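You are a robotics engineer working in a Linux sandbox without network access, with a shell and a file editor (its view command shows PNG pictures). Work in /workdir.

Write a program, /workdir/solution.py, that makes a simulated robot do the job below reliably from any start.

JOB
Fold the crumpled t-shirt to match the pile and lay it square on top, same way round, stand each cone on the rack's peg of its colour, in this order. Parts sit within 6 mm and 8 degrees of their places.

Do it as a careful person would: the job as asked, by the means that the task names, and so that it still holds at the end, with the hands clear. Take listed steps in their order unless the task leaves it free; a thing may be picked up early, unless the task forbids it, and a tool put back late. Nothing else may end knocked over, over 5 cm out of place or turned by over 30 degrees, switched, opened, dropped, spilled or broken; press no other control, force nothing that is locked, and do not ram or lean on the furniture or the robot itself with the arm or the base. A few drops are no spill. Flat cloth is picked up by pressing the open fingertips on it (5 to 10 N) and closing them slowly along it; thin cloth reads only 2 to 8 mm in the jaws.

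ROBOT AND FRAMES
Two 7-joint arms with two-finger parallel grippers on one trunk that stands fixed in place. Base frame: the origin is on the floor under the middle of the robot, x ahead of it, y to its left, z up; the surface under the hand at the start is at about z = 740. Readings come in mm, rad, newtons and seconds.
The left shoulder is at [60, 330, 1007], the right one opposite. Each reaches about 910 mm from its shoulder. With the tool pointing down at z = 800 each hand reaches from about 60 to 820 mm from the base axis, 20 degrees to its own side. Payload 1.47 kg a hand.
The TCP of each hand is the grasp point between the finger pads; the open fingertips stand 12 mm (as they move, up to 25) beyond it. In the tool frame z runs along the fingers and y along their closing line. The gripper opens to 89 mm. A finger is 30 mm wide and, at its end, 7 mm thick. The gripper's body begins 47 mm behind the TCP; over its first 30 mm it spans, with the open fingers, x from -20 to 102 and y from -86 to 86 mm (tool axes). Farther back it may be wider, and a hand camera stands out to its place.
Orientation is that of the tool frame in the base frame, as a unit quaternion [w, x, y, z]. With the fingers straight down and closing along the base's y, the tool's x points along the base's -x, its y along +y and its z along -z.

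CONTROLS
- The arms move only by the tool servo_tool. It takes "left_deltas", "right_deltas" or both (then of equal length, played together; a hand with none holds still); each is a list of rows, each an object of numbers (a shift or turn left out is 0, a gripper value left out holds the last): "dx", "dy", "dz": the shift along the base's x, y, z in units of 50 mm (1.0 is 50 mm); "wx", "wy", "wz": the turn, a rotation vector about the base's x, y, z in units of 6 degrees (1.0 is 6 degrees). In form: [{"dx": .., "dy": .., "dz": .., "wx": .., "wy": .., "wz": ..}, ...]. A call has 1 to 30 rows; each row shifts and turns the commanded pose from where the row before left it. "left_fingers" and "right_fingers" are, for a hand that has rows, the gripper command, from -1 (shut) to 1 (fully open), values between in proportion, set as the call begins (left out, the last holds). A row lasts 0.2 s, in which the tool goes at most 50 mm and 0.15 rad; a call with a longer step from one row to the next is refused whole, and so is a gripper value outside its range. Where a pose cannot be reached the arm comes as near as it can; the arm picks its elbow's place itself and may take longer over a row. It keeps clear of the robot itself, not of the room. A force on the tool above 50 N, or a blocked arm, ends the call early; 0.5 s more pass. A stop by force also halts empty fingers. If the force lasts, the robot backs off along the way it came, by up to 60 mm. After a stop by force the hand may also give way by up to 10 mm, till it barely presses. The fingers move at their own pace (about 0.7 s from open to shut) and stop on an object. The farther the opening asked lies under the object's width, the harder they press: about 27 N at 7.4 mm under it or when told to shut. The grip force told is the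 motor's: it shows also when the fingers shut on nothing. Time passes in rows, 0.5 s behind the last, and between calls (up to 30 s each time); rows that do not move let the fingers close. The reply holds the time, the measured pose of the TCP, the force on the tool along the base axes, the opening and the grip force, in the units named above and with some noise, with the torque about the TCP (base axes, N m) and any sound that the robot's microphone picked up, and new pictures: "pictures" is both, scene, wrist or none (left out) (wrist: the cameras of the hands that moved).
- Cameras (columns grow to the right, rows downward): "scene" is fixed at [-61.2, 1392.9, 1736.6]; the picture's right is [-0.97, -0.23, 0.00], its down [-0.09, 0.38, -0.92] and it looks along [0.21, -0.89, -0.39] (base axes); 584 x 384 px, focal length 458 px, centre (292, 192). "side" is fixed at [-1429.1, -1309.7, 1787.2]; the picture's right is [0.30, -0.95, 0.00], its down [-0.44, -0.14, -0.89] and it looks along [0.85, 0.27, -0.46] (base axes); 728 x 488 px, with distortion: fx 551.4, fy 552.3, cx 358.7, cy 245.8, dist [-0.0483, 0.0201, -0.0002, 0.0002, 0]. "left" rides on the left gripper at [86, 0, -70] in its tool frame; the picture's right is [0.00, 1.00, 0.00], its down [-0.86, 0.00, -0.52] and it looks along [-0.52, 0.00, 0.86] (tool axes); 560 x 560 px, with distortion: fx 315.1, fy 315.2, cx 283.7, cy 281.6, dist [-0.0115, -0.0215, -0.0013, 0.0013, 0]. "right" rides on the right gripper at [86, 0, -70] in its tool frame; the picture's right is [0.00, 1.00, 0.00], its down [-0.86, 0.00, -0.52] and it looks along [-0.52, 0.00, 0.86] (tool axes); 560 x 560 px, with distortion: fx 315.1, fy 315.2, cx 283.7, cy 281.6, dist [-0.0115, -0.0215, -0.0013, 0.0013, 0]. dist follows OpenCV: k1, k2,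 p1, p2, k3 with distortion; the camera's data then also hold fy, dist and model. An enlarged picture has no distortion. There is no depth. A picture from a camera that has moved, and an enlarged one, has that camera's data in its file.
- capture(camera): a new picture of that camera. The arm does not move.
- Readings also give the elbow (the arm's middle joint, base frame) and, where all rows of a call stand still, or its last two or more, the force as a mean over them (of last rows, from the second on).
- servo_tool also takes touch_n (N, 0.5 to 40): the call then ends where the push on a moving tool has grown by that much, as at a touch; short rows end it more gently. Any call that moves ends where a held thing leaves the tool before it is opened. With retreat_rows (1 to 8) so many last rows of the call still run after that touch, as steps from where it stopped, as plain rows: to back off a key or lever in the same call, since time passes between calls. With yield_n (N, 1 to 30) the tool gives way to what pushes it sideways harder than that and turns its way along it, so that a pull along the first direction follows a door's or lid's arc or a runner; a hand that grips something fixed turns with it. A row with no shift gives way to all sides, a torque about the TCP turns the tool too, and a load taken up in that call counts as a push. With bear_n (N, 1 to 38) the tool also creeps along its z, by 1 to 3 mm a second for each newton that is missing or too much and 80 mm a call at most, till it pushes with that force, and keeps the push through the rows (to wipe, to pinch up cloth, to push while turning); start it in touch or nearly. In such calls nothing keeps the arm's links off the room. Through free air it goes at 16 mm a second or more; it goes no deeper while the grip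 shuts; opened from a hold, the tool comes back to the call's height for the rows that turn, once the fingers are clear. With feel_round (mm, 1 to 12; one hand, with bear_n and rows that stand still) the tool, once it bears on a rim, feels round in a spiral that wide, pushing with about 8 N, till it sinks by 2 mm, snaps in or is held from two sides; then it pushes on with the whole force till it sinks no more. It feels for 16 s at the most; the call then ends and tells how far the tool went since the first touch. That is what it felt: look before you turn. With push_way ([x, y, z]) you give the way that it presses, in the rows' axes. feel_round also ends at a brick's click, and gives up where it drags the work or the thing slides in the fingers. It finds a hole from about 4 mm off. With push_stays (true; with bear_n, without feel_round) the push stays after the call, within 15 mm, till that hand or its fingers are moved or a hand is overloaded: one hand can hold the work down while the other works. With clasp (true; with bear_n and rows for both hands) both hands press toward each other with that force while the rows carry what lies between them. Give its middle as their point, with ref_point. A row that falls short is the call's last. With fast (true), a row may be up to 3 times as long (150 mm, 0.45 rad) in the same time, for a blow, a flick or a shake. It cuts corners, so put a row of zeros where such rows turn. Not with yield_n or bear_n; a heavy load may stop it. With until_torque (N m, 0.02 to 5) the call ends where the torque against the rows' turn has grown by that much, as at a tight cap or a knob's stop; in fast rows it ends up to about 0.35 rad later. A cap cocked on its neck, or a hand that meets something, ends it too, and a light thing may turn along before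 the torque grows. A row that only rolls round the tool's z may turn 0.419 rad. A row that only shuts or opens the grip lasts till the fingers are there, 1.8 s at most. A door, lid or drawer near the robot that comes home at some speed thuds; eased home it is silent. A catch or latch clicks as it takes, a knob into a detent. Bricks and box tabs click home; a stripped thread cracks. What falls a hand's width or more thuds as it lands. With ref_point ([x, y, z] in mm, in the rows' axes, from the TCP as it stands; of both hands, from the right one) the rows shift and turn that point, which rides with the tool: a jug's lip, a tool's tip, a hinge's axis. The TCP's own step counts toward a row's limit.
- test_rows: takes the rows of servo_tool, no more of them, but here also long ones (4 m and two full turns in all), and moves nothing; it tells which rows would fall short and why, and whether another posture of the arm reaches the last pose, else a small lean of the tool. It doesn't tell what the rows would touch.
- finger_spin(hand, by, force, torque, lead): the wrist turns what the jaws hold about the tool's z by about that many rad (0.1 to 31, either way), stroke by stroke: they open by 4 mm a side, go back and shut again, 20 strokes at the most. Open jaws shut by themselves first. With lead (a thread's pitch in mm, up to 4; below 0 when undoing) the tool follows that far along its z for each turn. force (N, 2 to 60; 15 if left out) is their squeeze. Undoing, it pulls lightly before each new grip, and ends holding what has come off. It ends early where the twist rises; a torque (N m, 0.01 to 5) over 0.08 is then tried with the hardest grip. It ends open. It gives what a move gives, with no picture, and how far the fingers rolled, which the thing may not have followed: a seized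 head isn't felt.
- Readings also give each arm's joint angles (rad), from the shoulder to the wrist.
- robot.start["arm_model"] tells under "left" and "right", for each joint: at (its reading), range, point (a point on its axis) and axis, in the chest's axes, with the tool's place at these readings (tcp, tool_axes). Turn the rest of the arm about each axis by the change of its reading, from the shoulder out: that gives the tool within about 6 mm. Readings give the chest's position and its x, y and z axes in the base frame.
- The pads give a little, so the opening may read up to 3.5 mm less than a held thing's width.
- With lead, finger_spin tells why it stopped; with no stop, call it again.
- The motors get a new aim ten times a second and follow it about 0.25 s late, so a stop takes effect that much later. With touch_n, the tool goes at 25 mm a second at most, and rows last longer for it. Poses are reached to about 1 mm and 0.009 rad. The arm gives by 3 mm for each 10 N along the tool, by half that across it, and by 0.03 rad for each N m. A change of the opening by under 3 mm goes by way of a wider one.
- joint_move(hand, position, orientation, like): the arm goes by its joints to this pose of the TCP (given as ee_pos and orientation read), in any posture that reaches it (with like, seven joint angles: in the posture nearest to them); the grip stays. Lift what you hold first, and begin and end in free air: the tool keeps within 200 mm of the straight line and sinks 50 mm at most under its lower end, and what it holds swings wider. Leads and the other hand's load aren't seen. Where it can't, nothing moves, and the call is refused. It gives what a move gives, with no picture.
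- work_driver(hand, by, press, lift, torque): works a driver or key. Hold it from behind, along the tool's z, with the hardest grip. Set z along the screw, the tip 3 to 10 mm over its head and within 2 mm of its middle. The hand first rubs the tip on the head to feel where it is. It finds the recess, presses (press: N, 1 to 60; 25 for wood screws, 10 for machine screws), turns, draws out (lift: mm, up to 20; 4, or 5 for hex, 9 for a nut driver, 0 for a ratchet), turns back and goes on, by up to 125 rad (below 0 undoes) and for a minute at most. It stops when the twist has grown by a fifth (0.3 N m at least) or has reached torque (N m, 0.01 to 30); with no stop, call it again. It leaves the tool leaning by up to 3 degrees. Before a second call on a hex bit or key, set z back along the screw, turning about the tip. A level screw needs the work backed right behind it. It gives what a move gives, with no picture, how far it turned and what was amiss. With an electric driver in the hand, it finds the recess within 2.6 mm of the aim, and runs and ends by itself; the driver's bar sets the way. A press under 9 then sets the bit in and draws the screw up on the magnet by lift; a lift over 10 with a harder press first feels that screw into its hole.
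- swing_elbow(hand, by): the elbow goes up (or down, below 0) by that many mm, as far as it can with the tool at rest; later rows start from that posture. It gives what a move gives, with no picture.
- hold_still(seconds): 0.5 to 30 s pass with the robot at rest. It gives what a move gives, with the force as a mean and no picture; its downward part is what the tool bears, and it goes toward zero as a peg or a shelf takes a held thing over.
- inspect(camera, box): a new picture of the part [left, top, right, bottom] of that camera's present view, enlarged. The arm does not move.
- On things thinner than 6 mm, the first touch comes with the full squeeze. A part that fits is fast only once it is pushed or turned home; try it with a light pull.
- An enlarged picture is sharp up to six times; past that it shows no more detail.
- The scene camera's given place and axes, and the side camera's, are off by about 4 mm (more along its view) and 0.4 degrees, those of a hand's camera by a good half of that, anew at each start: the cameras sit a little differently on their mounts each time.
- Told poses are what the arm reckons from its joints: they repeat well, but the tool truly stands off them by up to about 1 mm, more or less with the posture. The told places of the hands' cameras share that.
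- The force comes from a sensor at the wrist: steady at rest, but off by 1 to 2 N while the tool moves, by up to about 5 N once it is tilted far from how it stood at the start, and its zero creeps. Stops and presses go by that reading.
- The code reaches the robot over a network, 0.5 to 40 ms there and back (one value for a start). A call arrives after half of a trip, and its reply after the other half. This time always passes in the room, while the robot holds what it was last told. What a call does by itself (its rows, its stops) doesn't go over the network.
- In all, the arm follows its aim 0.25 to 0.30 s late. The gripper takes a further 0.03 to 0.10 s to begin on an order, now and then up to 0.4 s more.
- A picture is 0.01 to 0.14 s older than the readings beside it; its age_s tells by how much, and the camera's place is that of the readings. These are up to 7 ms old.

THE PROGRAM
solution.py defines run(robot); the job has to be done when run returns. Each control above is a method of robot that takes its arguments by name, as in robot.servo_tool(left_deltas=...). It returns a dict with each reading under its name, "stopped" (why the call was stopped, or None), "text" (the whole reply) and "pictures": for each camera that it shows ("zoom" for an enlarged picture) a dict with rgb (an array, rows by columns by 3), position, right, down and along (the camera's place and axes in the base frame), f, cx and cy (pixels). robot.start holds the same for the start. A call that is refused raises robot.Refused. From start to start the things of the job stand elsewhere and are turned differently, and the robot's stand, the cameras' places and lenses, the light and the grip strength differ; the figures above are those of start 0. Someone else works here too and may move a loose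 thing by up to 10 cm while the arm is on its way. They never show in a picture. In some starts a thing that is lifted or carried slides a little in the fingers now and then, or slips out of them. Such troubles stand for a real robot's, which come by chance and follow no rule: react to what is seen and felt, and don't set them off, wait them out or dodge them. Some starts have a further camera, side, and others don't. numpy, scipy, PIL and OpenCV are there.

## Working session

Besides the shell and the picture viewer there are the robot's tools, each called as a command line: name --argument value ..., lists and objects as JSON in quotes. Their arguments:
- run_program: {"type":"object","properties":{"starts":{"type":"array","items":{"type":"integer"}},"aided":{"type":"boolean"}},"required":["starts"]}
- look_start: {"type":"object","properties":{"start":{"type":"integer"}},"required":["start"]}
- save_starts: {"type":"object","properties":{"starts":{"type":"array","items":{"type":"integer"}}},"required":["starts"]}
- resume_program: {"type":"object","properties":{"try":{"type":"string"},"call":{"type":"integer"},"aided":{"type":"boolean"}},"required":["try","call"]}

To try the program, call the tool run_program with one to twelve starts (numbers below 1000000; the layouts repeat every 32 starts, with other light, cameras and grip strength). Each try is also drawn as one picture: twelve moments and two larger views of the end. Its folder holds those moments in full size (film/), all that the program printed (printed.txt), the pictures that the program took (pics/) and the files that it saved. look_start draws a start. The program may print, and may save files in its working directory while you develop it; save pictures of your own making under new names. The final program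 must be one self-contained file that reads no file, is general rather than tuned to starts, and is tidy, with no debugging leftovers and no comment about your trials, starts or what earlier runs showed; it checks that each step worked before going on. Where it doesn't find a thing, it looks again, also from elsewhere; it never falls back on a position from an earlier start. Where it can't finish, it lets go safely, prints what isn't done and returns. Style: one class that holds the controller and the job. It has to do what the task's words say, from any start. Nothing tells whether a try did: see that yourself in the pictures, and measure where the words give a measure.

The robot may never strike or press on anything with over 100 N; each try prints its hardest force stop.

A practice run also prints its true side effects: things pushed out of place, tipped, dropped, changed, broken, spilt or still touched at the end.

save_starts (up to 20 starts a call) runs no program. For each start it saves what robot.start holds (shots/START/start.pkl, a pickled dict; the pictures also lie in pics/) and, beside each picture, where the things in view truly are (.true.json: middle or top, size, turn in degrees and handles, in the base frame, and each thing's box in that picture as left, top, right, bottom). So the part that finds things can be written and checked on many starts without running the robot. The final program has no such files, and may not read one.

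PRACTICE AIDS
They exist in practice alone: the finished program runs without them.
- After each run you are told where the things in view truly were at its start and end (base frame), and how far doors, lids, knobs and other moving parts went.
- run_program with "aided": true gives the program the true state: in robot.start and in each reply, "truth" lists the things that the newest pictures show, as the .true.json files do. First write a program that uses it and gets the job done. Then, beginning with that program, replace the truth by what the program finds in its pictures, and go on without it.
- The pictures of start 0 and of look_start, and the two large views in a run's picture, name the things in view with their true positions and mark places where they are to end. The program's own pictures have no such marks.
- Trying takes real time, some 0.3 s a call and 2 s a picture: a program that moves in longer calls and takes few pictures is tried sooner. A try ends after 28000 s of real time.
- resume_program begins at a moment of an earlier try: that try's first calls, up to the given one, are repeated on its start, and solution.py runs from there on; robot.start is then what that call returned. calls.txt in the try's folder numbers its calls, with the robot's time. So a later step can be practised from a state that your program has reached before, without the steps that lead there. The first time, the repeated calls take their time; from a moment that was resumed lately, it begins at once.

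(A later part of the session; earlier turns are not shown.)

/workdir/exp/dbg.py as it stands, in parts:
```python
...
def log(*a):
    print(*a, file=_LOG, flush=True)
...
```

run_program --starts '[5,8,9,11,14,22,2,17,1,12,24,13]' --aided true

```text
start 5: the program ran to its end; ended at 51 s after 32 calls; force stops 0; side effects: none; picture: runs/012_start5/film.png
truly, at the start (base frame, mm): teal t-shirt middle [800.0, 443.0, 772.0], its own corners (two of the hem, then the upper outer ends) [[725.0, 469.0, 741.0], [795.0, 449.0, 741.0], [808.0, 333.0, 741.0], [778.0, 535.0, 741.0]], the middle of its top edge [869.0, 390.0, 745.0], 20% lying open; peg rack middle [648.0, -407.0, 768.0], turned -60.0 degrees; batch thread cone middle [333.0, -414.0, 785.0], turned -138.0 degrees; batch thread cone middle [376.0, -494.0, 786.0], turned 14.0 degrees; batch thread cone middle [492.0, -535.0, 782.0], turned 59.0 degrees; batch thread cone middle [427.0, -226.0, 782.0], turned -31.0 degrees; batch thread cone middle [478.0, -426.0, 788.0], turned -12.0 degrees; thread board middle [417.0, -375.0, 743.0], turned -90.0 degrees; folded teal t-shirt middle [481.0, 430.0, 798.0], turned -87.0 degrees; folded teal t-shirt middle [487.0, 426.0, 777.0], turned -86.0 degrees; folded teal t-shirt middle [485.0, 431.0, 756.0], turned -88.0 degrees; t-shirt board middle [485.0, 429.0, 743.0], turned -87.0 degrees
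truly, at the end (base frame, mm): teal t-shirt middle [632.0, 57.0, 747.0], its own corners (two of the hem, then the upper outer ends) [[389.0, 79.0, 745.0], [545.0, -43.0, 742.0], [638.0, -114.0, 742.0], [656.0, 309.0, 742.0]], the middle of its top edge [668.0, 140.0, 742.0], 66% lying open; peg rack middle [648.0, -407.0, 768.0], turned -60.0 degrees; batch thread cone middle [333.0, -414.0, 785.0], turned -138.0 degrees; batch thread cone middle [376.0, -494.0, 786.0], turned 14.0 degrees; batch thread cone middle [492.0, -535.0, 782.0], turned 59.0 degrees; batch thread cone middle [427.0, -226.0, 782.0], turned -31.0 degrees; batch thread cone middle [478.0, -426.0, 788.0], turned -12.0 degrees; elastic spindle middle [487.0, -740.0, 768.0], turned -90.0 degrees; thread board middle [417.0, -375.0, 743.0], turned -90.0 degrees
no hem

start 8: the program ran to its end; ended at 46 s after 22 calls; force stops 0; side effects: none; picture: runs/012_start8/film.png
truly, at the start (base frame, mm): teal t-shirt middle [753.0, 407.0, 772.0], its own corners (two of the hem, then the upper outer ends) [[674.0, 396.0, 741.0], [746.0, 410.0, 741.0], [810.0, 312.0, 741.0], [693.0, 479.0, 741.0]], the middle of its top edge [838.0, 391.0, 745.0], 21% lying open; peg rack middle [670.0, -506.0, 768.0], turned -32.0 degrees; batch thread cone middle [465.0, -563.0, 782.0], turned 157.0 degrees; batch thread cone middle [392.0, -324.0, 788.0], turned -170.0 degrees; batch thread cone middle [438.0, -638.0, 782.0], turned 70.0 degrees; batch thread cone middle [527.0, -347.0, 782.0], turned -80.0 degrees; batch thread cone middle [369.0, -388.0, 788.0], turned 83.0 degrees; thread board middle [417.0, -425.0, 743.0], turned -90.0 degrees; folded teal t-shirt middle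 [457.0, 350.0, 798.0], turned -92.0 degrees; folded teal t-shirt middle [460.0, 342.0, 777.0], turned -91.0 degrees; folded teal t-shirt middle [461.0, 350.0, 756.0], turned -94.0 degrees; t-shirt board middle [461.0, 349.0, 743.0], turned -92.0 degrees
truly, at the end (base frame, mm): teal t-shirt middle [572.0, -36.0, 771.0], its own corners (two of the hem, then the upper outer ends) [[544.0, -52.0, 741.0], [549.0, -111.0, 769.0], [598.0, -79.0, 777.0], [608.0, -71.0, 750.0]], the middle of its top edge [624.0, -34.0, 743.0], 18% lying open; peg rack middle [670.0, -506.0, 768.0], turned -32.0 degrees; batch thread cone middle [465.0, -563.0, 782.0], turned 157.0 degrees; batch thread cone middle [392.0, -324.0, 788.0], turned -170.0 degrees; batch thread cone middle [438.0, -638.0, 782.0], turned 70.0 degrees; batch thread cone middle [527.0, -347.0, 782.0], turned -80.0 degrees; batch thread cone middle [369.0, -388.0, 788.0], turned 83.0 degrees; folded teal t-shirt middle [457.0, 350.0, 798.0], turned -92.0 degrees; folded teal t-shirt middle [460.0, 342.0, 777.0], turned -91.0 degrees
truly, parts that move: mailer front wall turns from 90 (shut) to 0 (open) degrees: 0 at the start, 0 to 0 on the way, 0 at the end; mailer right front ear turns from 90 (shut) to 0 (open) degrees: -0 at the start, -0 to -0 on the way, -0 at the end
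the cloth got away

start 9: the program ran to its end; ended at 103 s after 62 calls; force stops 0; side effects: none; picture: runs/012_start9/film.png
truly, at the start (base frame, mm): teal t-shirt middle [648.0, 185.0, 772.0], its own corners (two of the hem, then the upper outer ends) [[569.0, 180.0, 741.0], [641.0, 188.0, 741.0], [697.0, 86.0, 741.0], [594.0, 262.0, 741.0]], the middle of its top edge [732.0, 161.0, 745.0], 20% lying open; peg rack middle [543.0, -518.0, 768.0], turned -130.0 degrees; batch thread cone middle [300.0, -502.0, 785.0], turned 106.0 degrees; batch thread cone middle [387.0, -506.0, 786.0], turned 4.0 degrees; batch thread cone middle [436.0, -683.0, 782.0], turned -24.0 degrees; batch thread cone middle [470.0, -840.0, 782.0], turned 116.0 degrees; batch thread cone middle [218.0, -605.0, 782.0], turned 12.0 degrees; folded teal t-shirt middle [369.0, 164.0, 798.0], turned -85.0 degrees; folded teal t-shirt middle [376.0, 162.0, 777.0], turned -84.0 degrees; folded teal t-shirt middle [374.0, 165.0, 756.0], turned -86.0 degrees; t-shirt board middle [374.0, 163.0, 743.0], turned -85.0 degrees; thread board middle [317.0, -625.0, 743.0], turned -90.0 degrees
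truly, at the end (base frame, mm): teal t-shirt middle [314.0, -228.0, 747.0], its own corners (two of the hem, then the upper outer ends) [[540.0, -169.0, 742.0], [455.0, -442.0, 744.0], [297.0, -373.0, 761.0], [312.0, -41.0, 741.0]], the middle of its top edge [251.0, -158.0, 754.0], 70% lying open; peg rack middle [543.0, -518.0, 768.0], turned -130.0 degrees; batch thread cone middle [300.0, -502.0, 785.0], turned 106.0 degrees; batch thread cone middle [387.0, -506.0, 786.0], turned 4.0 degrees; batch thread cone middle [436.0, -683.0, 782.0], turned -24.0 degrees; batch thread cone middle [470.0, -840.0, 782.0], turned 116.0 degrees; batch thread cone middle [218.0, -605.0, 782.0], turned 12.0 degrees; thread board middle [317.0, -625.0, 743.0], turned -90.0 degrees
the cloth was not caught

start 11: the program ran to its end; ended at 41 s after 22 calls; force stops 0; side effects: none; picture: runs/012_start11/film.png
truly, at the start (base frame, mm): teal t-shirt middle [663.0, 536.0, 772.0], its own corners (two of the hem, then the upper outer ends) [[592.0, 500.0, 741.0], [655.0, 537.0, 741.0], [747.0, 465.0, 741.0], [582.0, 585.0, 741.0]], the middle of its top edge [749.0, 548.0, 745.0], 20% lying open; peg rack middle [527.0, -266.0, 768.0], turned -71.0 degrees; batch thread cone middle [343.0, -164.0, 782.0], turned -12.0 degrees; batch thread cone middle [306.0, -300.0, 788.0], turned 66.0 degrees; batch thread cone middle [264.0, -227.0, 788.0], turned -23.0 degrees; batch thread cone middle [516.0, -479.0, 782.0], turned -173.0 degrees; batch thread cone middle [442.0, -450.0, 782.0], turned 100.0 degrees; thread board middle [317.0, -325.0, 743.0], turned -90.0 degrees; folded teal t-shirt middle [350.0, 471.0, 798.0], turned -93.0 degrees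; folded teal t-shirt middle [354.0, 463.0, 777.0], turned -92.0 degrees; folded teal t-shirt middle [355.0, 471.0, 756.0], turned -94.0 degrees; t-shirt board middle [355.0, 470.0, 743.0], turned -93.0 degrees
truly, at the end (base frame, mm): teal t-shirt middle [491.0, 137.0, 757.0], its own corners (two of the hem, then the upper outer ends) [[535.0, 288.0, 742.0], [489.0, 177.0, 741.0], [415.0, -21.0, 745.0], [682.0, 227.0, 743.0]], the middle of its top edge [521.0, 30.0, 742.0], 40% lying open; peg rack middle [527.0, -266.0, 768.0], turned -71.0 degrees; batch thread cone middle [343.0, -164.0, 782.0], turned -12.0 degrees; batch thread cone middle [306.0, -300.0, 788.0], turned 66.0 degrees; batch thread cone middle [264.0, -227.0, 788.0], turned -23.0 degrees; batch thread cone middle [516.0, -479.0, 782.0], turned -173.0 degrees; batch thread cone middle [442.0, -450.0, 782.0], turned 100.0 degrees
the cloth got away

start 14: the program ran to its end; ended at 44 s after 22 calls; force stops 0; side effects: none; picture: runs/012_start14/film.png
truly, at the start (base frame, mm): teal t-shirt middle [713.0, 476.0, 772.0], its own corners (two of the hem, then the upper outer ends) [[636.0, 495.0, 741.0], [708.0, 482.0, 741.0], [732.0, 367.0, 741.0], [684.0, 566.0, 741.0]], the middle of its top edge [787.0, 430.0, 745.0], 20% lying open; peg rack middle [603.0, -389.0, 768.0], turned 113.0 degrees; batch thread cone middle [303.0, -245.0, 786.0], turned -120.0 degrees; batch thread cone middle [295.0, -506.0, 782.0], turned 18.0 degrees; batch thread cone middle [305.0, -402.0, 786.0], turned -86.0 degrees; batch thread cone middle [410.0, -534.0, 782.0], turned -93.0 degrees; batch thread cone middle [451.0, -408.0, 788.0], turned 170.0 degrees;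 thread board middle [380.0, -351.0, 743.0], turned -81.0 degrees; folded teal t-shirt middle [420.0, 408.0, 798.0], turned -80.0 degrees; folded teal t-shirt middle [427.0, 407.0, 777.0], turned -79.0 degrees; folded teal t-shirt middle [425.0, 409.0, 756.0], turned -82.0 degrees; t-shirt board middle [425.0, 407.0, 743.0], turned -80.0 degrees
truly, at the end (base frame, mm): teal t-shirt middle [524.0, 33.0, 757.0], its own corners (two of the hem, then the upper outer ends) [[573.0, 191.0, 742.0], [541.0, 94.0, 742.0], [458.0, -41.0, 745.0], [708.0, 97.0, 743.0]], the middle of its top edge [508.0, -64.0, 742.0], 36% lying open; peg rack middle [603.0, -389.0, 768.0], turned 113.0 degrees; batch thread cone middle [303.0, -245.0, 786.0], turned -120.0 degrees; batch thread cone middle [295.0, -506.0, 782.0], turned 18.0 degrees; batch thread cone middle [305.0, -402.0, 786.0], turned -86.0 degrees; batch thread cone middle [410.0, -534.0, 782.0], turned -93.0 degrees; batch thread cone middle [451.0, -408.0, 788.0], turned 170.0 degrees
truly, parts that move: mailer right inner wall turns from 90 (shut) to 0 (open) degrees: 0 at the start, 0 to 0 on the way, 0 at the end
the cloth got away

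start 22: the program ran to its end; ended at 39 s after 22 calls; force stops 0; side effects: none; picture: runs/012_start22/film.png
truly, at the start (base frame, mm): teal t-shirt middle [745.0, 364.0, 772.0], its own corners (two of the hem, then the upper outer ends) [[666.0, 368.0, 741.0], [738.0, 369.0, 741.0], [784.0, 261.0, 741.0], [698.0, 446.0, 741.0]], the middle of its top edge [826.0, 333.0, 745.0], 20% lying open; peg rack middle [616.0, -372.0, 768.0], turned -124.0 degrees; batch thread cone middle [372.0, -322.0, 782.0], turned 53.0 degrees; batch thread cone middle [365.0, -469.0, 788.0], turned -110.0 degrees; batch thread cone middle [349.0, -401.0, 788.0], turned 60.0 degrees; batch thread cone middle [273.0, -538.0, 782.0], turned -80.0 degrees; batch thread cone middle [487.0, -660.0, 782.0], turned -104.0 degrees; thread board middle [367.0, -475.0, 743.0], turned -90.0 degrees; folded teal t-shirt middle [417.0, 324.0, 798.0], turned -104.0 degrees; folded teal t-shirt middle [418.0, 311.0, 777.0], turned -103.0 degrees
truly, at the end (base frame, mm): teal t-shirt middle [536.0, -29.0, 759.0], its own corners (two of the hem, then the upper outer ends) [[561.0, 120.0, 742.0], [545.0, 10.0, 742.0], [413.0, -83.0, 751.0], [719.0, 57.0, 743.0]], the middle of its top edge [566.0, -147.0, 742.0], 39% lying open; peg rack middle [616.0, -372.0, 768.0], turned -124.0 degrees; batch thread cone middle [372.0, -322.0, 782.0], turned 53.0 degrees; batch thread cone middle [365.0, -469.0, 788.0], turned -110.0 degrees; batch thread cone middle [349.0, -401.0, 788.0], turned 60.0 degrees; batch thread cone middle [273.0, -538.0, 782.0], turned -80.0 degrees; batch thread cone middle [487.0, -660.0, 782.0], turned -104.0 degrees; folded teal t-shirt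 middle [417.0, 324.0, 798.0], turned -104.0 degrees
the cloth got away

start 2: the program ran to its end; ended at 63 s after 32 calls; force stops 0; side effects: none; picture: runs/012_start2/film.png
truly, at the start (base frame, mm): teal t-shirt middle [720.0, 318.0, 772.0], its own corners (two of the hem, then the upper outer ends) [[642.0, 335.0, 741.0], [715.0, 324.0, 741.0], [742.0, 210.0, 741.0], [687.0, 407.0, 741.0]], the middle of its top edge [795.0, 275.0, 745.0], 21% lying open; peg rack middle [626.0, -434.0, 768.0], turned 99.0 degrees; batch thread cone middle [393.0, -318.0, 782.0], turned 147.0 degrees; batch thread cone middle [270.0, -353.0, 782.0], turned -171.0 degrees; batch thread cone middle [404.0, -633.0, 782.0], turned 167.0 degrees; batch thread cone middle [473.0, -441.0, 782.0], turned -50.0 degrees; batch thread cone middle [493.0, -349.0, 782.0], turned -179.0 degrees; folded teal t-shirt middle [428.0, 299.0, 798.0], turned -93.0 degrees; folded teal t-shirt middle [431.0, 290.0, 777.0], turned -92.0 degrees; folded teal t-shirt middle [432.0, 299.0, 756.0], turned -94.0 degrees; thread board middle [367.0, -475.0, 743.0], turned -90.0 degrees; t-shirt board middle [432.0, 297.0, 743.0], turned -93.0 degrees
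truly, at the end (base frame, mm): teal t-shirt middle [574.0, -72.0, 748.0], its own corners (two of the hem, then the upper outer ends) [[332.0, -56.0, 746.0], [491.0, -191.0, 745.0], [592.0, -232.0, 743.0], [575.0, 168.0, 741.0]], the middle of its top edge [637.0, 7.0, 742.0], 65% lying open; peg rack middle [626.0, -434.0, 768.0], turned 99.0 degrees; batch thread cone middle [393.0, -318.0, 782.0], turned 147.0 degrees; batch thread cone middle [270.0, -353.0, 782.0], turned -171.0 degrees; batch thread cone middle [404.0, -633.0, 782.0], turned 167.0 degrees; batch thread cone middle [473.0, -441.0, 782.0], turned -50.0 degrees; batch thread cone middle [493.0, -349.0, 782.0], turned -179.0 degrees
truly, parts that move: mailer front wall turns from 90 (shut) to 0 (open) degrees: 0 at the start, 0 to 0 on the way, 0 at the end; mailer right front ear turns from 90 (shut) to 0 (open) degrees: -0 at the start, -0 to -0 on the way, -0 at the end
no hem

start 17: the program ran to its end; ended at 83 s after 42 calls; force stops 0; side effects: none; picture: runs/012_start17/film.png
truly, at the start (base frame, mm): teal t-shirt middle [790.0, 410.0, 772.0], its own corners (two of the hem, then the upper outer ends) [[714.0, 432.0, 741.0], [785.0, 416.0, 741.0], [803.0, 301.0, 741.0], [764.0, 501.0, 741.0]], the middle of its top edge [861.0, 361.0, 745.0], 20% lying open; peg rack middle [676.0, -446.0, 768.0], turned 102.0 degrees; batch thread cone middle [345.0, -484.0, 782.0], turned -6.0 degrees; batch thread cone middle [429.0, -502.0, 788.0], turned -69.0 degrees; batch thread cone middle [547.0, -492.0, 782.0], turned -54.0 degrees; batch thread cone middle [396.0, -268.0, 756.0], turned 175.0 degrees; batch thread cone middle [412.0, -598.0, 782.0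], turned -69.0 degrees; thread board middle [433.0, -438.0, 743.0], turned -94.0 degrees; folded teal t-shirt middle [453.0, 357.0, 798.0], turned -90.0 degrees; folded teal t-shirt middle [459.0, 351.0, 777.0], turned -89.0 degrees; folded teal t-shirt middle [457.0, 357.0, 756.0], turned -92.0 degrees; t-shirt board middle [457.0, 356.0, 743.0], turned -90.0 degrees
truly, at the end (base frame, mm): teal t-shirt middle [536.0, 18.0, 751.0], its own corners (two of the hem, then the upper outer ends) [[691.0, -8.0, 751.0], [635.0, -19.0, 751.0], [547.0, -118.0, 747.0], [586.0, 188.0, 744.0]], the middle of its top edge [505.0, 92.0, 746.0], 44% lying open; peg rack middle [676.0, -446.0, 768.0], turned 102.0 degrees; batch thread cone middle [345.0, -484.0, 782.0], turned -6.0 degrees; batch thread cone middle [429.0, -502.0, 788.0], turned -69.0 degrees; batch thread cone middle [547.0, -492.0, 782.0], turned -54.0 degrees; batch thread cone middle [396.0, -268.0, 756.0], turned 175.0 degrees; batch thread cone middle [412.0, -598.0, 782.0], turned -69.0 degrees; folded teal t-shirt middle [453.0, 357.0, 798.0], turned -90.0 degrees; folded teal t-shirt middle [459.0, 351.0, 777.0], turned -89.0 degrees; folded teal t-shirt middle [457.0, 357.0, 756.0], turned -92.0 degrees; t-shirt board middle [457.0, 356.0, 743.0], turned -90.0 degrees
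truly, parts that move: mailer front wall turns from 90 (shut) to 0 (open) degrees: 0 at the start, 0 to 0 on the way, 0 at the end; mailer right front ear turns from 90 (shut) to 0 (open) degrees: -0 at the start, -0 to -0 on the way, -0 at the end
the cloth got away

start 1: the program ran to its end; ended at 62 s after 36 calls; force stops 0; side effects: none; picture: runs/012_start1/film.png
truly, at the start (base frame, mm): teal t-shirt middle [686.0, 506.0, 772.0], its own corners (two of the hem, then the upper outer ends) [[607.0, 517.0, 741.0], [680.0, 511.0, 741.0], [715.0, 399.0, 741.0], [647.0, 592.0, 741.0]], the middle of its top edge [763.0, 467.0, 745.0], 21% lying open; peg rack middle [551.0, -276.0, 768.0], turned -137.0 degrees; batch thread cone middle [236.0, -291.0, 786.0], turned 62.0 degrees; batch thread cone middle [270.0, -145.0, 782.0], turned -52.0 degrees; batch thread cone middle [311.0, -154.0, 756.0], turned 4.0 degrees; batch thread cone middle [364.0, -531.0, 782.0], turned 146.0 degrees; batch thread cone middle [279.0, -499.0, 755.0], turned 179.0 degrees; thread board middle [317.0, -325.0, 743.0], turned -90.0 degrees; folded teal t-shirt middle [360.0, 468.0, 798.0], turned -85.0 degrees; folded teal t-shirt middle [366.0, 467.0, 777.0], turned -84.0 degrees; folded teal t-shirt middle [364.0, 469.0, 756.0], turned -86.0 degrees; t-shirt board middle [364.0, 468.0, 743.0], turned -85.0 degrees
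truly, at the end (base frame, mm): teal t-shirt middle [550.0, 85.0, 748.0], its own corners (two of the hem, then the upper outer ends) [[313.0, 94.0, 747.0], [457.0, -16.0, 742.0], [559.0, -79.0, 741.0], [553.0, 339.0, 742.0]], the middle of its top edge [601.0, 172.0, 742.0], 63% lying open; peg rack middle [551.0, -276.0, 768.0], turned -137.0 degrees; batch thread cone middle [236.0, -291.0, 786.0], turned 62.0 degrees; batch thread cone middle [270.0, -145.0, 782.0], turned -52.0 degrees; batch thread cone middle [311.0, -154.0, 756.0], turned 4.0 degrees; batch thread cone middle [364.0, -531.0, 782.0], turned 146.0 degrees; batch thread cone middle [279.0, -499.0, 755.0], turned 179.0 degrees; elastic spindle middle [387.0, -690.0, 768.0], turned -90.0 degrees; hemmed pair of shorts middle [582.0, -625.0, 771.0], its own corners (two of the hem, then the upper outer ends) [[567.0, -607.0, 741.0], [569.0, -689.0, 741.0], [633.0, -685.0, 743.0], [634.0, -564.0, 742.0]], the middle of its top edge [644.0, -623.0, 741.0], 16% lying open
no hem

start 12: the program ran to its end; ended at 41 s after 22 calls; force stops 0; side effects: none; picture: runs/012_start12/film.png
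truly, at the start (base frame, mm): teal t-shirt middle [725.0, 581.0, 772.0], its own corners (two of the hem, then the upper outer ends) [[651.0, 554.0, 741.0], [718.0, 582.0, 741.0], [800.0, 500.0, 741.0], [651.0, 639.0, 741.0]], the middle of its top edge [812.0, 583.0, 745.0], 21% lying open; peg rack middle [589.0, -339.0, 768.0], turned -1.0 degrees; batch thread cone middle [261.0, -397.0, 782.0], turned -94.0 degrees; batch thread cone middle [323.0, -418.0, 782.0], turned 9.0 degrees; batch thread cone middle [489.0, -499.0, 782.0], turned 84.0 degrees; batch thread cone middle [406.0, -198.0, 788.0], turned -136.0 degrees; batch thread cone middle [578.0, -116.0, 782.0], turned -26.0 degrees; thread board middle [367.0, -275.0, 743.0], turned -90.0 degrees; folded teal t-shirt middle [430.0, 485.0, 798.0], turned -94.0 degrees; folded teal t-shirt middle [433.0, 476.0, 777.0], turned -93.0 degrees
truly, at the end (base frame, mm): teal t-shirt middle [532.0, 139.0, 758.0], its own corners (two of the hem, then the upper outer ends) [[576.0, 291.0, 745.0], [538.0, 174.0, 742.0], [408.0, 91.0, 741.0], [725.0, 219.0, 743.0]], the middle of its top edge [568.0, 19.0, 742.0], 41% lying open; peg rack middle [589.0, -339.0, 768.0], turned -1.0 degrees; batch thread cone middle [261.0, -397.0, 782.0], turned -94.0 degrees; batch thread cone middle [323.0, -418.0, 782.0], turned 9.0 degrees; batch thread cone middle [489.0, -499.0, 782.0], turned 84.0 degrees; batch thread cone middle [406.0, -198.0, 788.0], turned -136.0 degrees; batch thread cone middle [578.0, -116.0, 782.0], turned -26.0 degrees
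the cloth got away

start 24: the program ran to its end; ended at 200 s after 97 calls; force stops 0; side effects: none; picture: runs/012_start24/film.png
truly, at the start (base frame, mm): teal t-shirt middle [825.0, 309.0, 772.0], its own corners (two of the hem, then the upper outer ends) [[749.0, 333.0, 741.0], [820.0, 315.0, 741.0], [836.0, 199.0, 741.0], [801.0, 400.0, 741.0]], the middle of its top edge [895.0, 258.0, 745.0], 21% lying open; peg rack middle [721.0, -456.0, 768.0], turned -33.0 degrees; batch thread cone middle [366.0, -528.0, 782.0], turned -22.0 degrees; batch thread cone middle [490.0, -534.0, 788.0], turned 26.0 degrees; batch thread cone middle [511.0, -440.0, 788.0], turned -46.0 degrees; batch thread cone middle [589.0, -719.0, 782.0], turned 75.0 degrees; batch thread cone middle [446.0, -362.0, 782.0], turned 117.0 degrees; folded teal t-shirt middle [494.0, 258.0, 798.0], turned -89.0 degrees; folded teal t-shirt middle [500.0, 253.0, 777.0], turned -87.0 degrees; folded teal t-shirt middle [499.0, 258.0, 756.0], turned -90.0 degrees; t-shirt board middle [498.0, 256.0, 743.0], turned -89.0 degrees; thread board middle [467.0, -525.0, 743.0], turned -90.0 degrees; elastic spindle middle [537.0, -890.0, 768.0], turned -90.0 degrees
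truly, at the end (base frame, mm): teal t-shirt middle [492.0, 263.0, 820.0], its own corners (two of the hem, then the upper outer ends) [[614.0, 274.0, 806.0], [618.0, 181.0, 777.0], [562.0, 186.0, 818.0], [546.0, 343.0, 809.0]], the middle of its top edge [452.0, 308.0, 830.0], 31% lying open; peg rack middle [721.0, -456.0, 768.0], turned -33.0 degrees; batch thread cone middle [366.0, -528.0, 782.0], turned -22.0 degrees; batch thread cone middle [490.0, -534.0, 788.0], turned 26.0 degrees; batch thread cone middle [511.0, -440.0, 788.0], turned -46.0 degrees; batch thread cone middle [589.0, -719.0, 782.0], turned 75.0 degrees; batch thread cone middle [446.0, -362.0, 782.0], turned 117.0 degrees; folded teal t-shirt middle [493.0, 258.0, 798.0], turned -89.0 degrees; folded teal t-shirt middle [500.0, 253.0, 777.0], turned -87.0 degrees; folded teal t-shirt middle [498.0, 258.0, 756.0], turned -90.0 degrees; t-shirt board middle [498.0, 256.0, 743.0], turned -89.0 degrees; thread board middle [467.0, -525.0, 743.0], turned -90.0 degrees

start 13: the program ran to its end; ended at 208 s after 95 calls; force stops 0; side effects: none; picture: runs/012_start13/film.png
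truly, at the start (base frame, mm): teal t-shirt middle [691.0, 151.0, 772.0], its own corners (two of the hem, then the upper outer ends) [[613.0, 135.0, 741.0], [684.0, 153.0, 741.0], [753.0, 60.0, 741.0], [626.0, 219.0, 741.0]], the middle of its top edge [777.0, 139.0, 745.0], 21% lying open; peg rack middle [598.0, -675.0, 768.0], turned 176.0 degrees; batch thread cone middle [448.0, -535.0, 786.0], turned 112.0 degrees; batch thread cone middle [370.0, -838.0, 782.0], turned -174.0 degrees; batch thread cone middle [349.0, -487.0, 756.0], turned 7.0 degrees; batch thread cone middle [565.0, -524.0, 782.0], turned 112.0 degrees; batch thread cone middle [522.0, -853.0, 782.0], turned 33.0 degrees; folded teal t-shirt middle [417.0, 111.0, 798.0], turned -83.0 degrees; folded teal t-shirt middle [424.0, 110.0, 777.0], turned -82.0 degrees; folded teal t-shirt middle [422.0, 112.0, 756.0], turned -84.0 degrees; t-shirt board middle [422.0, 110.0, 743.0], turned -83.0 degrees; thread board middle [382.0, -656.0, 743.0], turned -90.0 degrees
truly, at the end (base frame, mm): teal t-shirt middle [540.0, -261.0, 750.0], its own corners (two of the hem, then the upper outer ends) [[679.0, -284.0, 754.0], [444.0, -341.0, 757.0], [325.0, -272.0, 743.0], [634.0, -218.0, 781.0]], the middle of its top edge [483.0, -187.0, 749.0], 47% lying open; peg rack middle [598.0, -675.0, 768.0], turned 176.0 degrees; batch thread cone middle [448.0, -535.0, 786.0], turned 112.0 degrees; batch thread cone middle [370.0, -838.0, 782.0], turned -174.0 degrees; batch thread cone middle [349.0, -487.0, 756.0], turned 7.0 degrees; batch thread cone middle [565.0, -524.0, 782.0], turned 112.0 degrees; batch thread cone middle [522.0, -853.0, 782.0], turned 33.0 degrees
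truly, parts that move: mailer front wall turns from 90 (shut) to 0 (open) degrees: 0 at the start, 0 to 0 on the way, 0 at the end; mailer right front ear turns from 90 (shut) to 0 (open) degrees: -0 at the start, -0 to -0 on the way, -0 at the end; mailer right outer wall turns from 90 (shut) to 0 (open) degrees: 0 at the start, 0 to 0 on the way, 0 at the end; mailer right inner wall turns from 90 (shut) to 0 (open) degrees: 0 at the start, 0 to 0 on the way, 0 at the end
the cloth is out of reach
```

```bash
cd /workdir; for s in 8 11 14 22 12 17; do echo == $s; grep -B2 -A0 STOP runs/012_start$s/log.txt | cut -c1-215 | tail -3; done; C=6 python3 dev/grid.py 012_start5,012_start2,012_start9,012_start17,012_start1 300 c_lay1
```

```text
== 8
#17 se2 t29 | L 697,8,768 y205 l3,1 w24.0 F-1,0,5 J0.6,1.1,-0.3 | R 505,-82,773 y-155 l0,0 w23.6 F-1,-0,7 J0.8,0.5,-0.3  
#18 se1 t34 | L 698,8,768 y205 l3,1 w1.2 F-1,1,7 J0.6,1.1,-0.3 | R 505,-81,772 y-155 l1,0 w4.8 F-1,1,7 J0.8,0.5,-0.3  
#19 se22 t38 | L 509,108,1183 y270 l-1,-9 w0.0 F-0,-2,-2 J0.7,0.1,-0.4 | R 511,-100,1186 y-90 l-1,8 w4.0 F1,1,-4 J0.7,0.2,-0.3 STOP stopped in row 17 (left hand): the held thing left the tool; the commanded pose is 
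== 11
#17 se2 t30 | L 608,122,767 y205 l0,-0 w24.0 F-2,0,8 J0.6,0.7,-0.2 | R 388,25,773 y-156 l0,0 w24.0 F-1,0,7 J0.8,0.4,0.0  
#18 se1 t36 | L 609,122,767 y204 l0,-0 w6.8 F-0,0,7 J0.6,0.7,-0.2 | R 387,25,770 y-156 l0,1 w2.7 F-0,0,7 J0.8,0.4,0.0  
#19 se22 t37 | L 611,122,826 y204 l1,-1 w0.0 F1,-1,4 J0.6,0.6,-0.3 | R 387,26,827 y-156 l0,1 w2.4 F-0,1,2 J0.8,0.2,0.0 STOP stopped in row 3 (left hand): the held thing left the tool; the commanded pose is now the  
== 14
#17 se2 t33 | L 641,39,768 y205 l0,0 w23.5 F-2,0,6 J0.4,0.8,0.0 | R 449,-48,774 y-155 l0,1 w24.0 F-1,0,8 J0.8,0.4,-0.1  
#18 se1 t38 | L 642,39,767 y205 l0,-0 w6.5 F-0,1,7 J0.4,0.8,0.0 | R 449,-48,774 y-155 l0,1 w5.3 F0,1,7 J0.8,0.4,-0.1  
#19 se21 t40 | L 637,45,836 y205 l-1,1 w0.0 F-1,3,-8 J0.4,0.7,0.0 | R 448,-51,855 y-155 l0,0 w2.9 F1,-1,1 J0.8,0.2,-0.1 STOP stopped in row 4 (left hand): the held thing left the tool; the commanded pose is now the 
== 22
#17 se2 t28 | L 654,-38,768 y203 l0,-0 w24.8 F-2,1,6 J0.5,1.1,0.1 | R 436,-131,773 y-156 l0,0 w24.0 F-1,0,8 J0.7,0.2,-0.2  
#18 se1 t34 | L 654,-38,768 y204 l0,-0 w6.0 F-1,0,6 J0.5,1.1,0.1 | R 437,-131,773 y-156 l1,0 w5.6 F0,1,7 J0.7,0.2,-0.2  
#19 se22 t35 | L 648,-31,810 y204 l-0,1 w0.0 F-1,3,-6 J0.5,1.0,0.1 | R 437,-134,840 y-157 l1,1 w3.6 F0,-1,3 J0.7,0.0,-0.2 STOP stopped in row 4 (left hand): the held thing left the tool; the commanded pose is now th
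== 12
#17 se2 t30 | L 657,126,768 y202 l0,-0 w23.9 F-2,-0,6 J0.7,0.9,-0.5 | R 437,41,774 y-158 l0,0 w23.9 F-2,-0,8 J0.6,0.5,0.2  
#18 se1 t36 | L 658,127,767 y202 l0,-0 w6.3 F1,0,6 J0.7,0.9,-0.5 | R 437,40,773 y-158 l0,1 w6.3 F0,1,7 J0.6,0.5,0.2  
#19 se22 t37 | L 656,128,841 y202 l-0,-0 w0.0 F-0,1,-0 J0.7,0.7,-0.5 | R 439,37,851 y-158 l0,-0 w3.6 F1,-1,3 J0.6,0.3,0.2 STOP stopped in row 4 (left hand): the held thing left the tool; the commanded pose is now th
== 17
#37 se1 t75 | L 575,66,767 y99 l-0,0 w3.0 F-2,1,7 J0.0,0.7,0.5  
#38 se3 t76 | L 575,67,774 y99 l-0,-0 w2.2 F-1,-0,-0 J0.0,0.7,0.5 | R 359,129,773 y-81 l-0,-0 w5.9 F0,-1,0 J0.6,0.6,0.4  
#39 se4 t78 | L 638,122,780 y99 l0,-0 w2.2 F-1,-0,-0 J-0.0,0.8,0.5 | R 306,122,778 y-81 l-0,-0 w0.0 F-0,-1,-0 J0.6,0.5,0.4 STOP stopped in row 4 (right hand): the held thing left the tool; the commanded pose is now 
(600, 1800, 3)
```

View /workdir/dev/v.jpg

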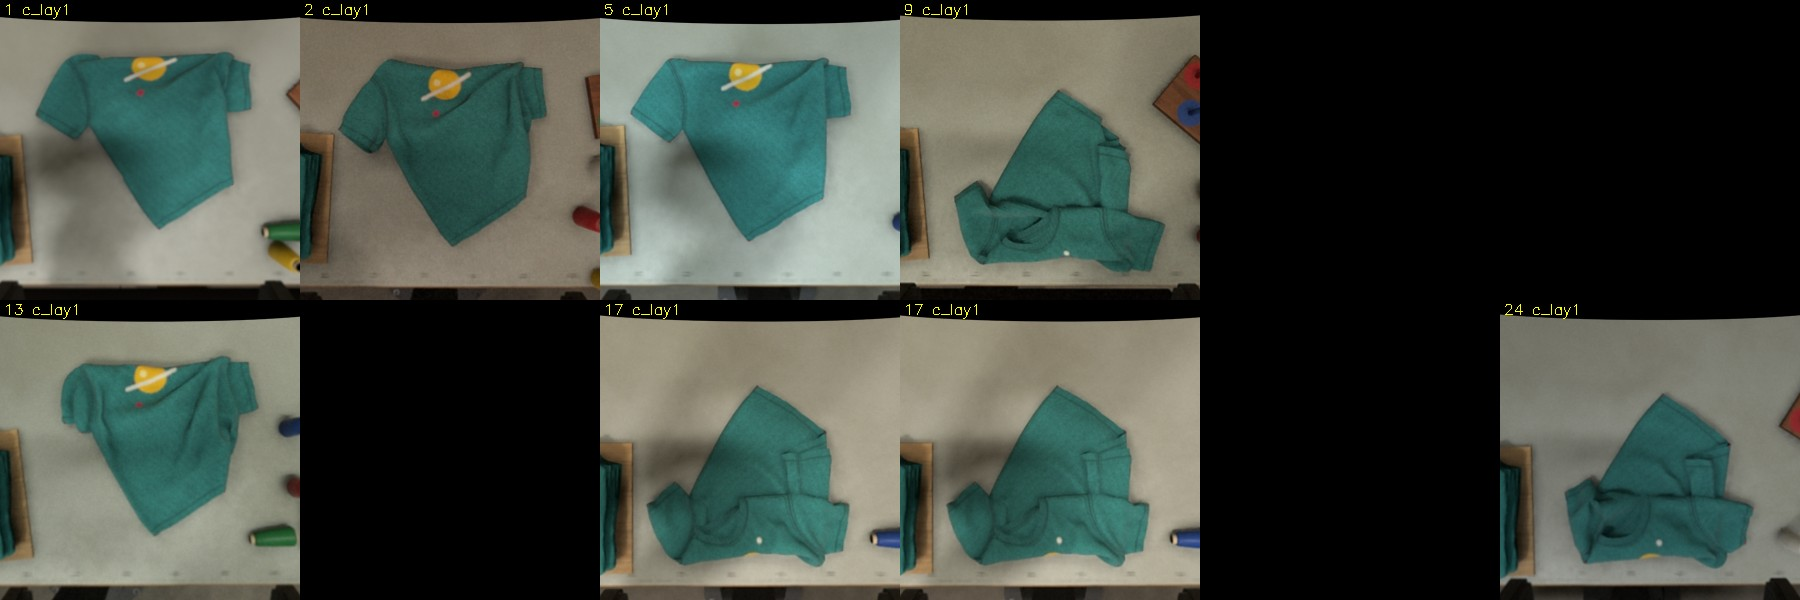

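```bash
cd /workdir; cat > dev/pinches.py <<'E'
import sys,glob,re
for pre in sys.argv[1:]:
  for run in sorted(glob.glob(f'/workdir/runs/{pre}_start*')):
    try: L=[l for l in open(run+'/log.txt') if l.startswith('#')]
    except: continue
    hist={'L':[],'R':[]}; out=[]
    for l in L:
        t=int(re.search(r' t(\d+)',l)[1])
        for m in re.finditer(r'\| ([LR]) (-?\d+),(-?\d+),(-?\d+) .*? w([\d.]+) F(-?\d+),(-?\d+),(-?\d+)',l):
            hist[m[1]].append((t,int(m[4]),float(m[5]),int(m[8])))
    for h,H in hist.items():
        for a,b,c in zip(H,H[1:],H[2:]):
            if a[2]>20 and b[2]<12 and b[1]<800: out.append((b[0],f'{h}{b[0]-a[0]}s {b[2]:.1f}>{c[2]:.1f}' + ('!' if c[2]<0.7 or c[2]>12 else '')))
    print(run[-11:].split('/')[-1],' | '.join(o[1] for o in sorted(out)))
E
python3 dev/pinches.py 010 011 012
```

```text
010_start11 
010_start14 
010_start22 
010_start5 
010_start8 
010_start9 
011_start1 L2s 2.7>2.3 | L6s 2.3>2.0 | R6s 2.7>2.3 | L1s 1.6>1.6 | R1s 1.6>1.6 | L2s 2.3>2.3 | R2s 0.0>33.9! | R1s 0.0>46.0! | R1s 0.0>16.0!
011_start11 L6s 5.6>3.2 | L1s 2.0>1.5 | R1s 2.7>2.7 | L6s 2.4>2.4 | R6s 3.6>3.2 | L2s 2.0>2.0 | R6s 5.3>3.2 | L5s 5.3>4.8 | R2s 2.4>2.4 | L1s 2.0>2.0 | R1s 2.7>2.7 | L6s 5.3>4.8
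011_start12 L1s 2.3>2.3 | L5s 2.1>2.1 | R5s 4.4>2.3
011_start13 L1s 2.8>2.8 | L2s 2.0>2.0 | R2s 1.6>1.6 | L1s 2.8>2.8 | R1s 2.4>2.4 | L6s 5.2>3.2 | R6s 4.0>2.0 | L2s 2.4>2.0 | R2s 1.6>1.6
011_start14 L6s 5.5>2.9 | L5s 2.4>1.9 | R5s 4.3>4.1 | L1s 3.6>3.1 | R1s 2.4>2.4 | L5s 5.3>3.6 | R2s 2.9>2.9 | L6s 4.1>4.1 | R5s 4.1>3.6 | L1s 1.7>1.7 | R1s 1.7>1.7 | L3s 7.7>6.7
011_start17 L2s 3.0>3.0 | L6s 1.9>1.5 | R6s 3.0>2.2 | L1s 3.7>3.7 | R1s 3.3>3.3 | L6s 4.4>3.7 | R1s 3.3>3.3 | L2s 2.2>1.9 | R1s 1.5>1.5 | L1s 2.2>2.2 | R1s 1.5>1.5 | L5s 7.8>7.0
011_start2 L6s 6.5>3.1 | L1s 2.4>1.9 | R1s 1.6>0.0!
011_start22 L6s 6.4>3.2 | L2s 2.4>2.0 | R2s 2.0>2.0 | L6s 4.8>4.4 | R6s 2.4>2.4 | L6s 5.6>5.2 | R6s 4.0>3.6 | L2s 4.4>4.0 | R1s 2.0>2.0 | L6s 3.2>3.2 | R6s 2.4>2.4 | L2s 4.8>4.8
011_start24 L1s 2.4>2.4 | L5s 1.5>1.2 | R5s 2.4>2.4 | L6s 2.4>2.4 | R6s 3.9>3.9 | L2s 3.3>2.7 | R1s 0.0>33.9! | R1s 0.0>45.6! | R2s 0.0>15.6!
011_start5 L1s 2.4>2.4 | L2s 1.5>1.5 | R2s 2.4>2.0
011_start8 L0s 2.4>2.4 | L2s 2.0>2.0 | R2s 2.8>2.4
011_start9 L5s 4.8>4.0 | L2s 2.1>1.7 | R2s 2.1>2.1 | L1s 2.7>2.7 | R1s 2.7>2.7 | L6s 4.0>2.7 | R5s 3.6>1.7 | L2s 2.1>2.1 | R2s 2.1>2.1 | L2s 2.1>2.1 | R2s 1.7>1.7 | L2s 3.1>3.1
012_start1 L2s 2.7>2.3 | L5s 5.9>2.0 | R5s 4.7>2.7
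012_start11 L1s 2.4>2.4 | L6s 6.8>0.0! | R6s 2.7>2.4
012_start12 L1s 2.3>2.3 | L6s 6.3>0.0! | R6s 6.3>3.6
012_start13 L6s 6.4>2.4 | L2s 0.0>28.0! | R2s 3.2>3.2 | L5s 2.8>2.4 | L5s 3.2>2.8 | R5s 2.4>2.4 | L5s 6.0>3.6 | R5s 2.4>2.4 | L1s 2.8>2.4 | R5s 3.2>2.4 | L5s 4.8>4.4 | R5s 4.0>2.4
012_start14 L6s 4.8>2.9 | L5s 6.5>0.0! | R5s 5.3>2.9
012_start17 L1s 3.0>3.0 | L6s 4.4>1.5 | R6s 5.2>2.2 | L5s 0.7>28.1! | R5s 7.0>5.9 | L5s 3.0>2.2
012_start2 L5s 5.5>2.4 | L6s 4.3>1.9 | R6s 6.5>2.4
012_start22 L1s 2.8>2.8 | L6s 6.0>0.0! | R6s 5.6>3.6
012_start24 L1s 2.4>2.4 | L5s 1.5>1.5 | R5s 6.0>3.3 | L6s 2.7>2.4 | R5s 3.3>2.4 | L5s 3.6>3.3 | R1s 3.9>3.3 | L1s 3.3>3.3 | R1s 5.7>5.1 | L2s 6.9>6.0
012_start5 L2s 2.4>2.4 | L1s 2.0>2.0 | R1s 3.6>3.2
012_start8 L1s 2.4>2.4 | L5s 1.2>0.0! | R5s 4.8>4.0
012_start9 L1s 2.7>2.7 | L5s 0.0>27.9! | R5s 6.1>3.6 | L6s 2.3>2.3 | L2s 2.1>2.1 | R2s 2.7>2.7
```

```bash
cd /workdir; grep -h variant runs/008_start{0,1,2,3,4,5,6,7,8,9,10,11}/log.txt | cut -c1-12 | tr '\n' ' '; C=6 python3 dev/grid.py 008 280 b_drag c_lay1; diff <(sed -n '/def lay_by_sleeves/,/def lay_by_hem/p' runs/010_start5/solution.py) <(sed -n '/def lay_by_sleeves/,/def lay_by_hem/p' runs/011_start5/solution.py); sed -n 16,32p runs/010_start5/log.txt | cut -c1-150;  sed -n 17,29p runs/011_start5/log.txt | cut -c1-150
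```

```text
variant 0 68 variant 1 11 variant 2 -5 variant 3 6. variant 4 -2 variant 5 57 variant 6 -1 variant 7 2. variant 8 -3 variant 9 -1 variant 10 1 variant 11 1 (1120, 1680, 3)
#13 servo n10 t27.4 real2.7 | L [575.9, 133.0, 1189.2] y180 l15,-0 w15.5 F[0.1, -0.2, 0.3]  
#14 captu n0 t27.4 real1.8  
== b_drag {'centre': [581.0, 88.0, 755.0], 'lies_open': 0.41, 'top_z': 801.0}
#15 servo n17 t31.7 real3.1 | L [761.7, 185.1, 993.3] y108 l10,-8 w15.5 F[0.2, -0.1, -0.1] | R [405.4, -48.4, 994.6] y-85 l0,-0 w88.8 F[0.2, -0.2, 0.3
#16 servo n6 t33.7 real3.6 | L [764.5, 179.9, 769.7] y108 l2,-5 w23.7 F[0.0, -0.3, 0.8] | R [406.1, -49.2, 769.3] y-85 l-0,0 w23.7 F[0.0, -0.3, 2.5]  
#17 servo n2 t34.6 real5.6 | L [765.6, 179.5, 768.6] y108 l2,-5 w23.7 F[-1.4, 0.4, 6.2] | R [406.0, -48.9, 768.9] y-85 l0,0 w23.9 F[0.1, -1.0, 6.6]  
#18 servo n1 t36.2 real10.0 | L [766.1, 178.8, 768.2] y108 l2,-5 w2.0 F[0.2, 0.6, 4.9] | R [406.4, -48.7, 768.6] y-85 l0,0 w2.0 F[1.6, -0.5, 5.5]  
#19 servo n23 t41.4 real50.3 | L [317.8, 313.7, 1125.1] y180 l0,-18 w1.5 F[-0.1, -0.3, -0.2] | R [318.6, -107.0, 1126.7] y-180 l-0,18 w1.5 F[0.1, -0.3
#20 servo n3 t42.5 real10.3 | L [320.2, 323.9, 1130.1] y180 l0,-17 w1.5 F[-0.1, -0.4, -0.1] | R [319.8, -116.1, 1129.9] y-180 l0,17 w1.5 F[0.1, -0.1, 
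#21 servo n3 t43.7 real11.7 | L [319.5, 330.2, 1129.7] y180 l0,-17 w1.5 F[0.1, -0.4, 0.0] | R [319.7, -123.2, 1129.8] y-180 l0,17 w1.5 F[-0.5, -0.3, -
#22 servo n3 t44.9 real11.5 | L [319.9, 337.9, 1129.4] y180 l-0,-17 w1.5 F[0.0, -0.6, -0.3] | R [319.7, -131.7, 1129.7] y-180 l-0,17 w1.5 F[0.1, 0.0, 
#23 servo n3 t46.0 real14.9 | L [319.8, 346.2, 1129.7] y180 l0,-17 w1.5 F[0.2, -0.8, -0.2] | R [319.7, -138.6, 1129.6] y-180 l0,17 w1.5 F[-0.3, 0.4, -
#24 servo n3 t47.2 real16.9 | L [319.7, 352.8, 1129.2] y180 l0,-17 w1.5 F[0.3, -1.2, -0.2] | R [320.3, -146.0, 1130.2] y-180 l0,17 w1.5 F[0.0, 0.7, -0
#25 servo n13 t51.2 real70.6 | L [719.9, 349.2, 774.3] y180 l-0,-17 w1.5 F[0.1, -0.4, 0.3] | R [719.4, -141.0, 773.3] y-180 l0,17 w1.5 F[0.0, 0.0, 0.5
#26 servo n1 t53.0 real15.3 | L [720.0, 348.6, 773.4] y180 l-0,-17 w15.5 F[0.1, -0.1, 0.0] | R [719.4, -141.0, 773.4] y-180 l0,17 w15.5 F[-0.1, -0.5, 
#27 servo n7 t55.7 real9.3 | L [719.3, 348.6, 943.8] y180 l-0,-17 w15.5 F[0.1, -0.2, 0.3] | R [718.8, -141.3, 942.3] y-180 l0,17 w15.5 F[-0.2, -0.6, 0
#28 servo n14 t59.5 real3.3 | L [526.4, 103.2, 1190.1] y180 l15,0 w15.5 F[0.0, -0.3, 0.0] | R [300.7, -620.3, 1100.5] y-214 l-0,-0 w15.5 F[0.0, -0.1, 
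== b_drag {'centre': [580.0, 89.0, 755.0], 'lies_open': 0.42, 'top_z': 798.0}
#15 se7 t26 | L 763,180,995 y107 l9,-10 w88.8 F0,0,0 J0.3,0.8,-0.2 | R 405,-52,994 y-76 l0,-0 w88.8 F0,0,0 J1.4,-0.1,-0.7  
#16 se6 t27 | L 766,177,770 y107 l2,-8 w23.7 F-1,0,1 J0.3,1.1,-0.2 | R 406,-52,768 y-77 l-1,0 w23.7 F-0,-0,1 J1.3,0.4,-0.6  
#17 se2 t28 | L 766,178,769 y107 l2,-8 w23.7 F-1,0,4 J0.3,1.1,-0.2 | R 407,-52,768 y-77 l-0,0 w23.9 F-0,-1,5 J1.3,0.4,-0.6  
#18 se1 t30 | L 768,177,769 y107 l3,-8 w1.5 F-0,1,6 J0.3,1.1,-0.2 | R 408,-51,767 y-76 l0,0 w2.4 F1,-0,8 J1.3,0.4,-0.6  
#19 se25 t36 | L 319,312,1124 y180 l0,-18 w1.5 F0,0,-0 J0.3,-0.8,-0.3 | R 317,-108,1127 y-180 l0,17 w2.0 F0,-0,-0 J1.1,-0.7,-0.4  
#20 se3 t38 | L 320,321,1129 y180 l0,-17 w1.5 F0,-0,-0 J0.3,-0.7,-0.3 | R 320,-118,1129 y-180 l-0,17 w2.0 F-0,0,-0 J1.1,-0.7,-0.4  
#21 se3 t39 | L 321,329,1130 y180 l0,-17 w1.3 F0,-0,-0 J0.3,-0.7,-0.3 | R 320,-124,1130 y-180 l0,17 w2.0 F0,0,-0 J1.1,-0.7,-0.4  
#22 se3 t40 | L 320,337,1130 y180 l0,-17 w1.5 F0,-1,0 J0.3,-0.7,-0.4 | R 320,-133,1129 y-180 l0,17 w2.0 F0,0,-0 J1.1,-0.7,-0.4  
#23 se3 t41 | L 320,344,1129 y180 l0,-17 w1.5 F-0,-1,-0 J0.3,-0.7,-0.4 | R 320,-139,1130 y-180 l0,17 w2.0 F-0,1,-0 J1.1,-0.7,-0.4  
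#24 se3 t42 | L 320,352,1130 y180 l0,-17 w1.5 F0,-2,-0 J0.3,-0.7,-0.4 | R 321,-148,1130 y-180 l-0,17 w2.4 F0,1,-0 J1.1,-0.7,-0.4  
#25 se13 t46 | L 720,346,772 y180 l-0,-17 w1.5 F0,-1,0 J0.2,1.0,-0.4 | R 718,-144,772 y-180 l-0,17 w2.4 F-0,0,1 J0.6,1.1,-0.7  
#26 se1 t46 | L 720,346,773 y180 l0,-17 w16.4 F0,0,0 J0.2,1.0,-0.4 | R 719,-143,772 y-180 l-0,17 w16.4 F0,-0,0 J0.6,1.1,-0.7  
```

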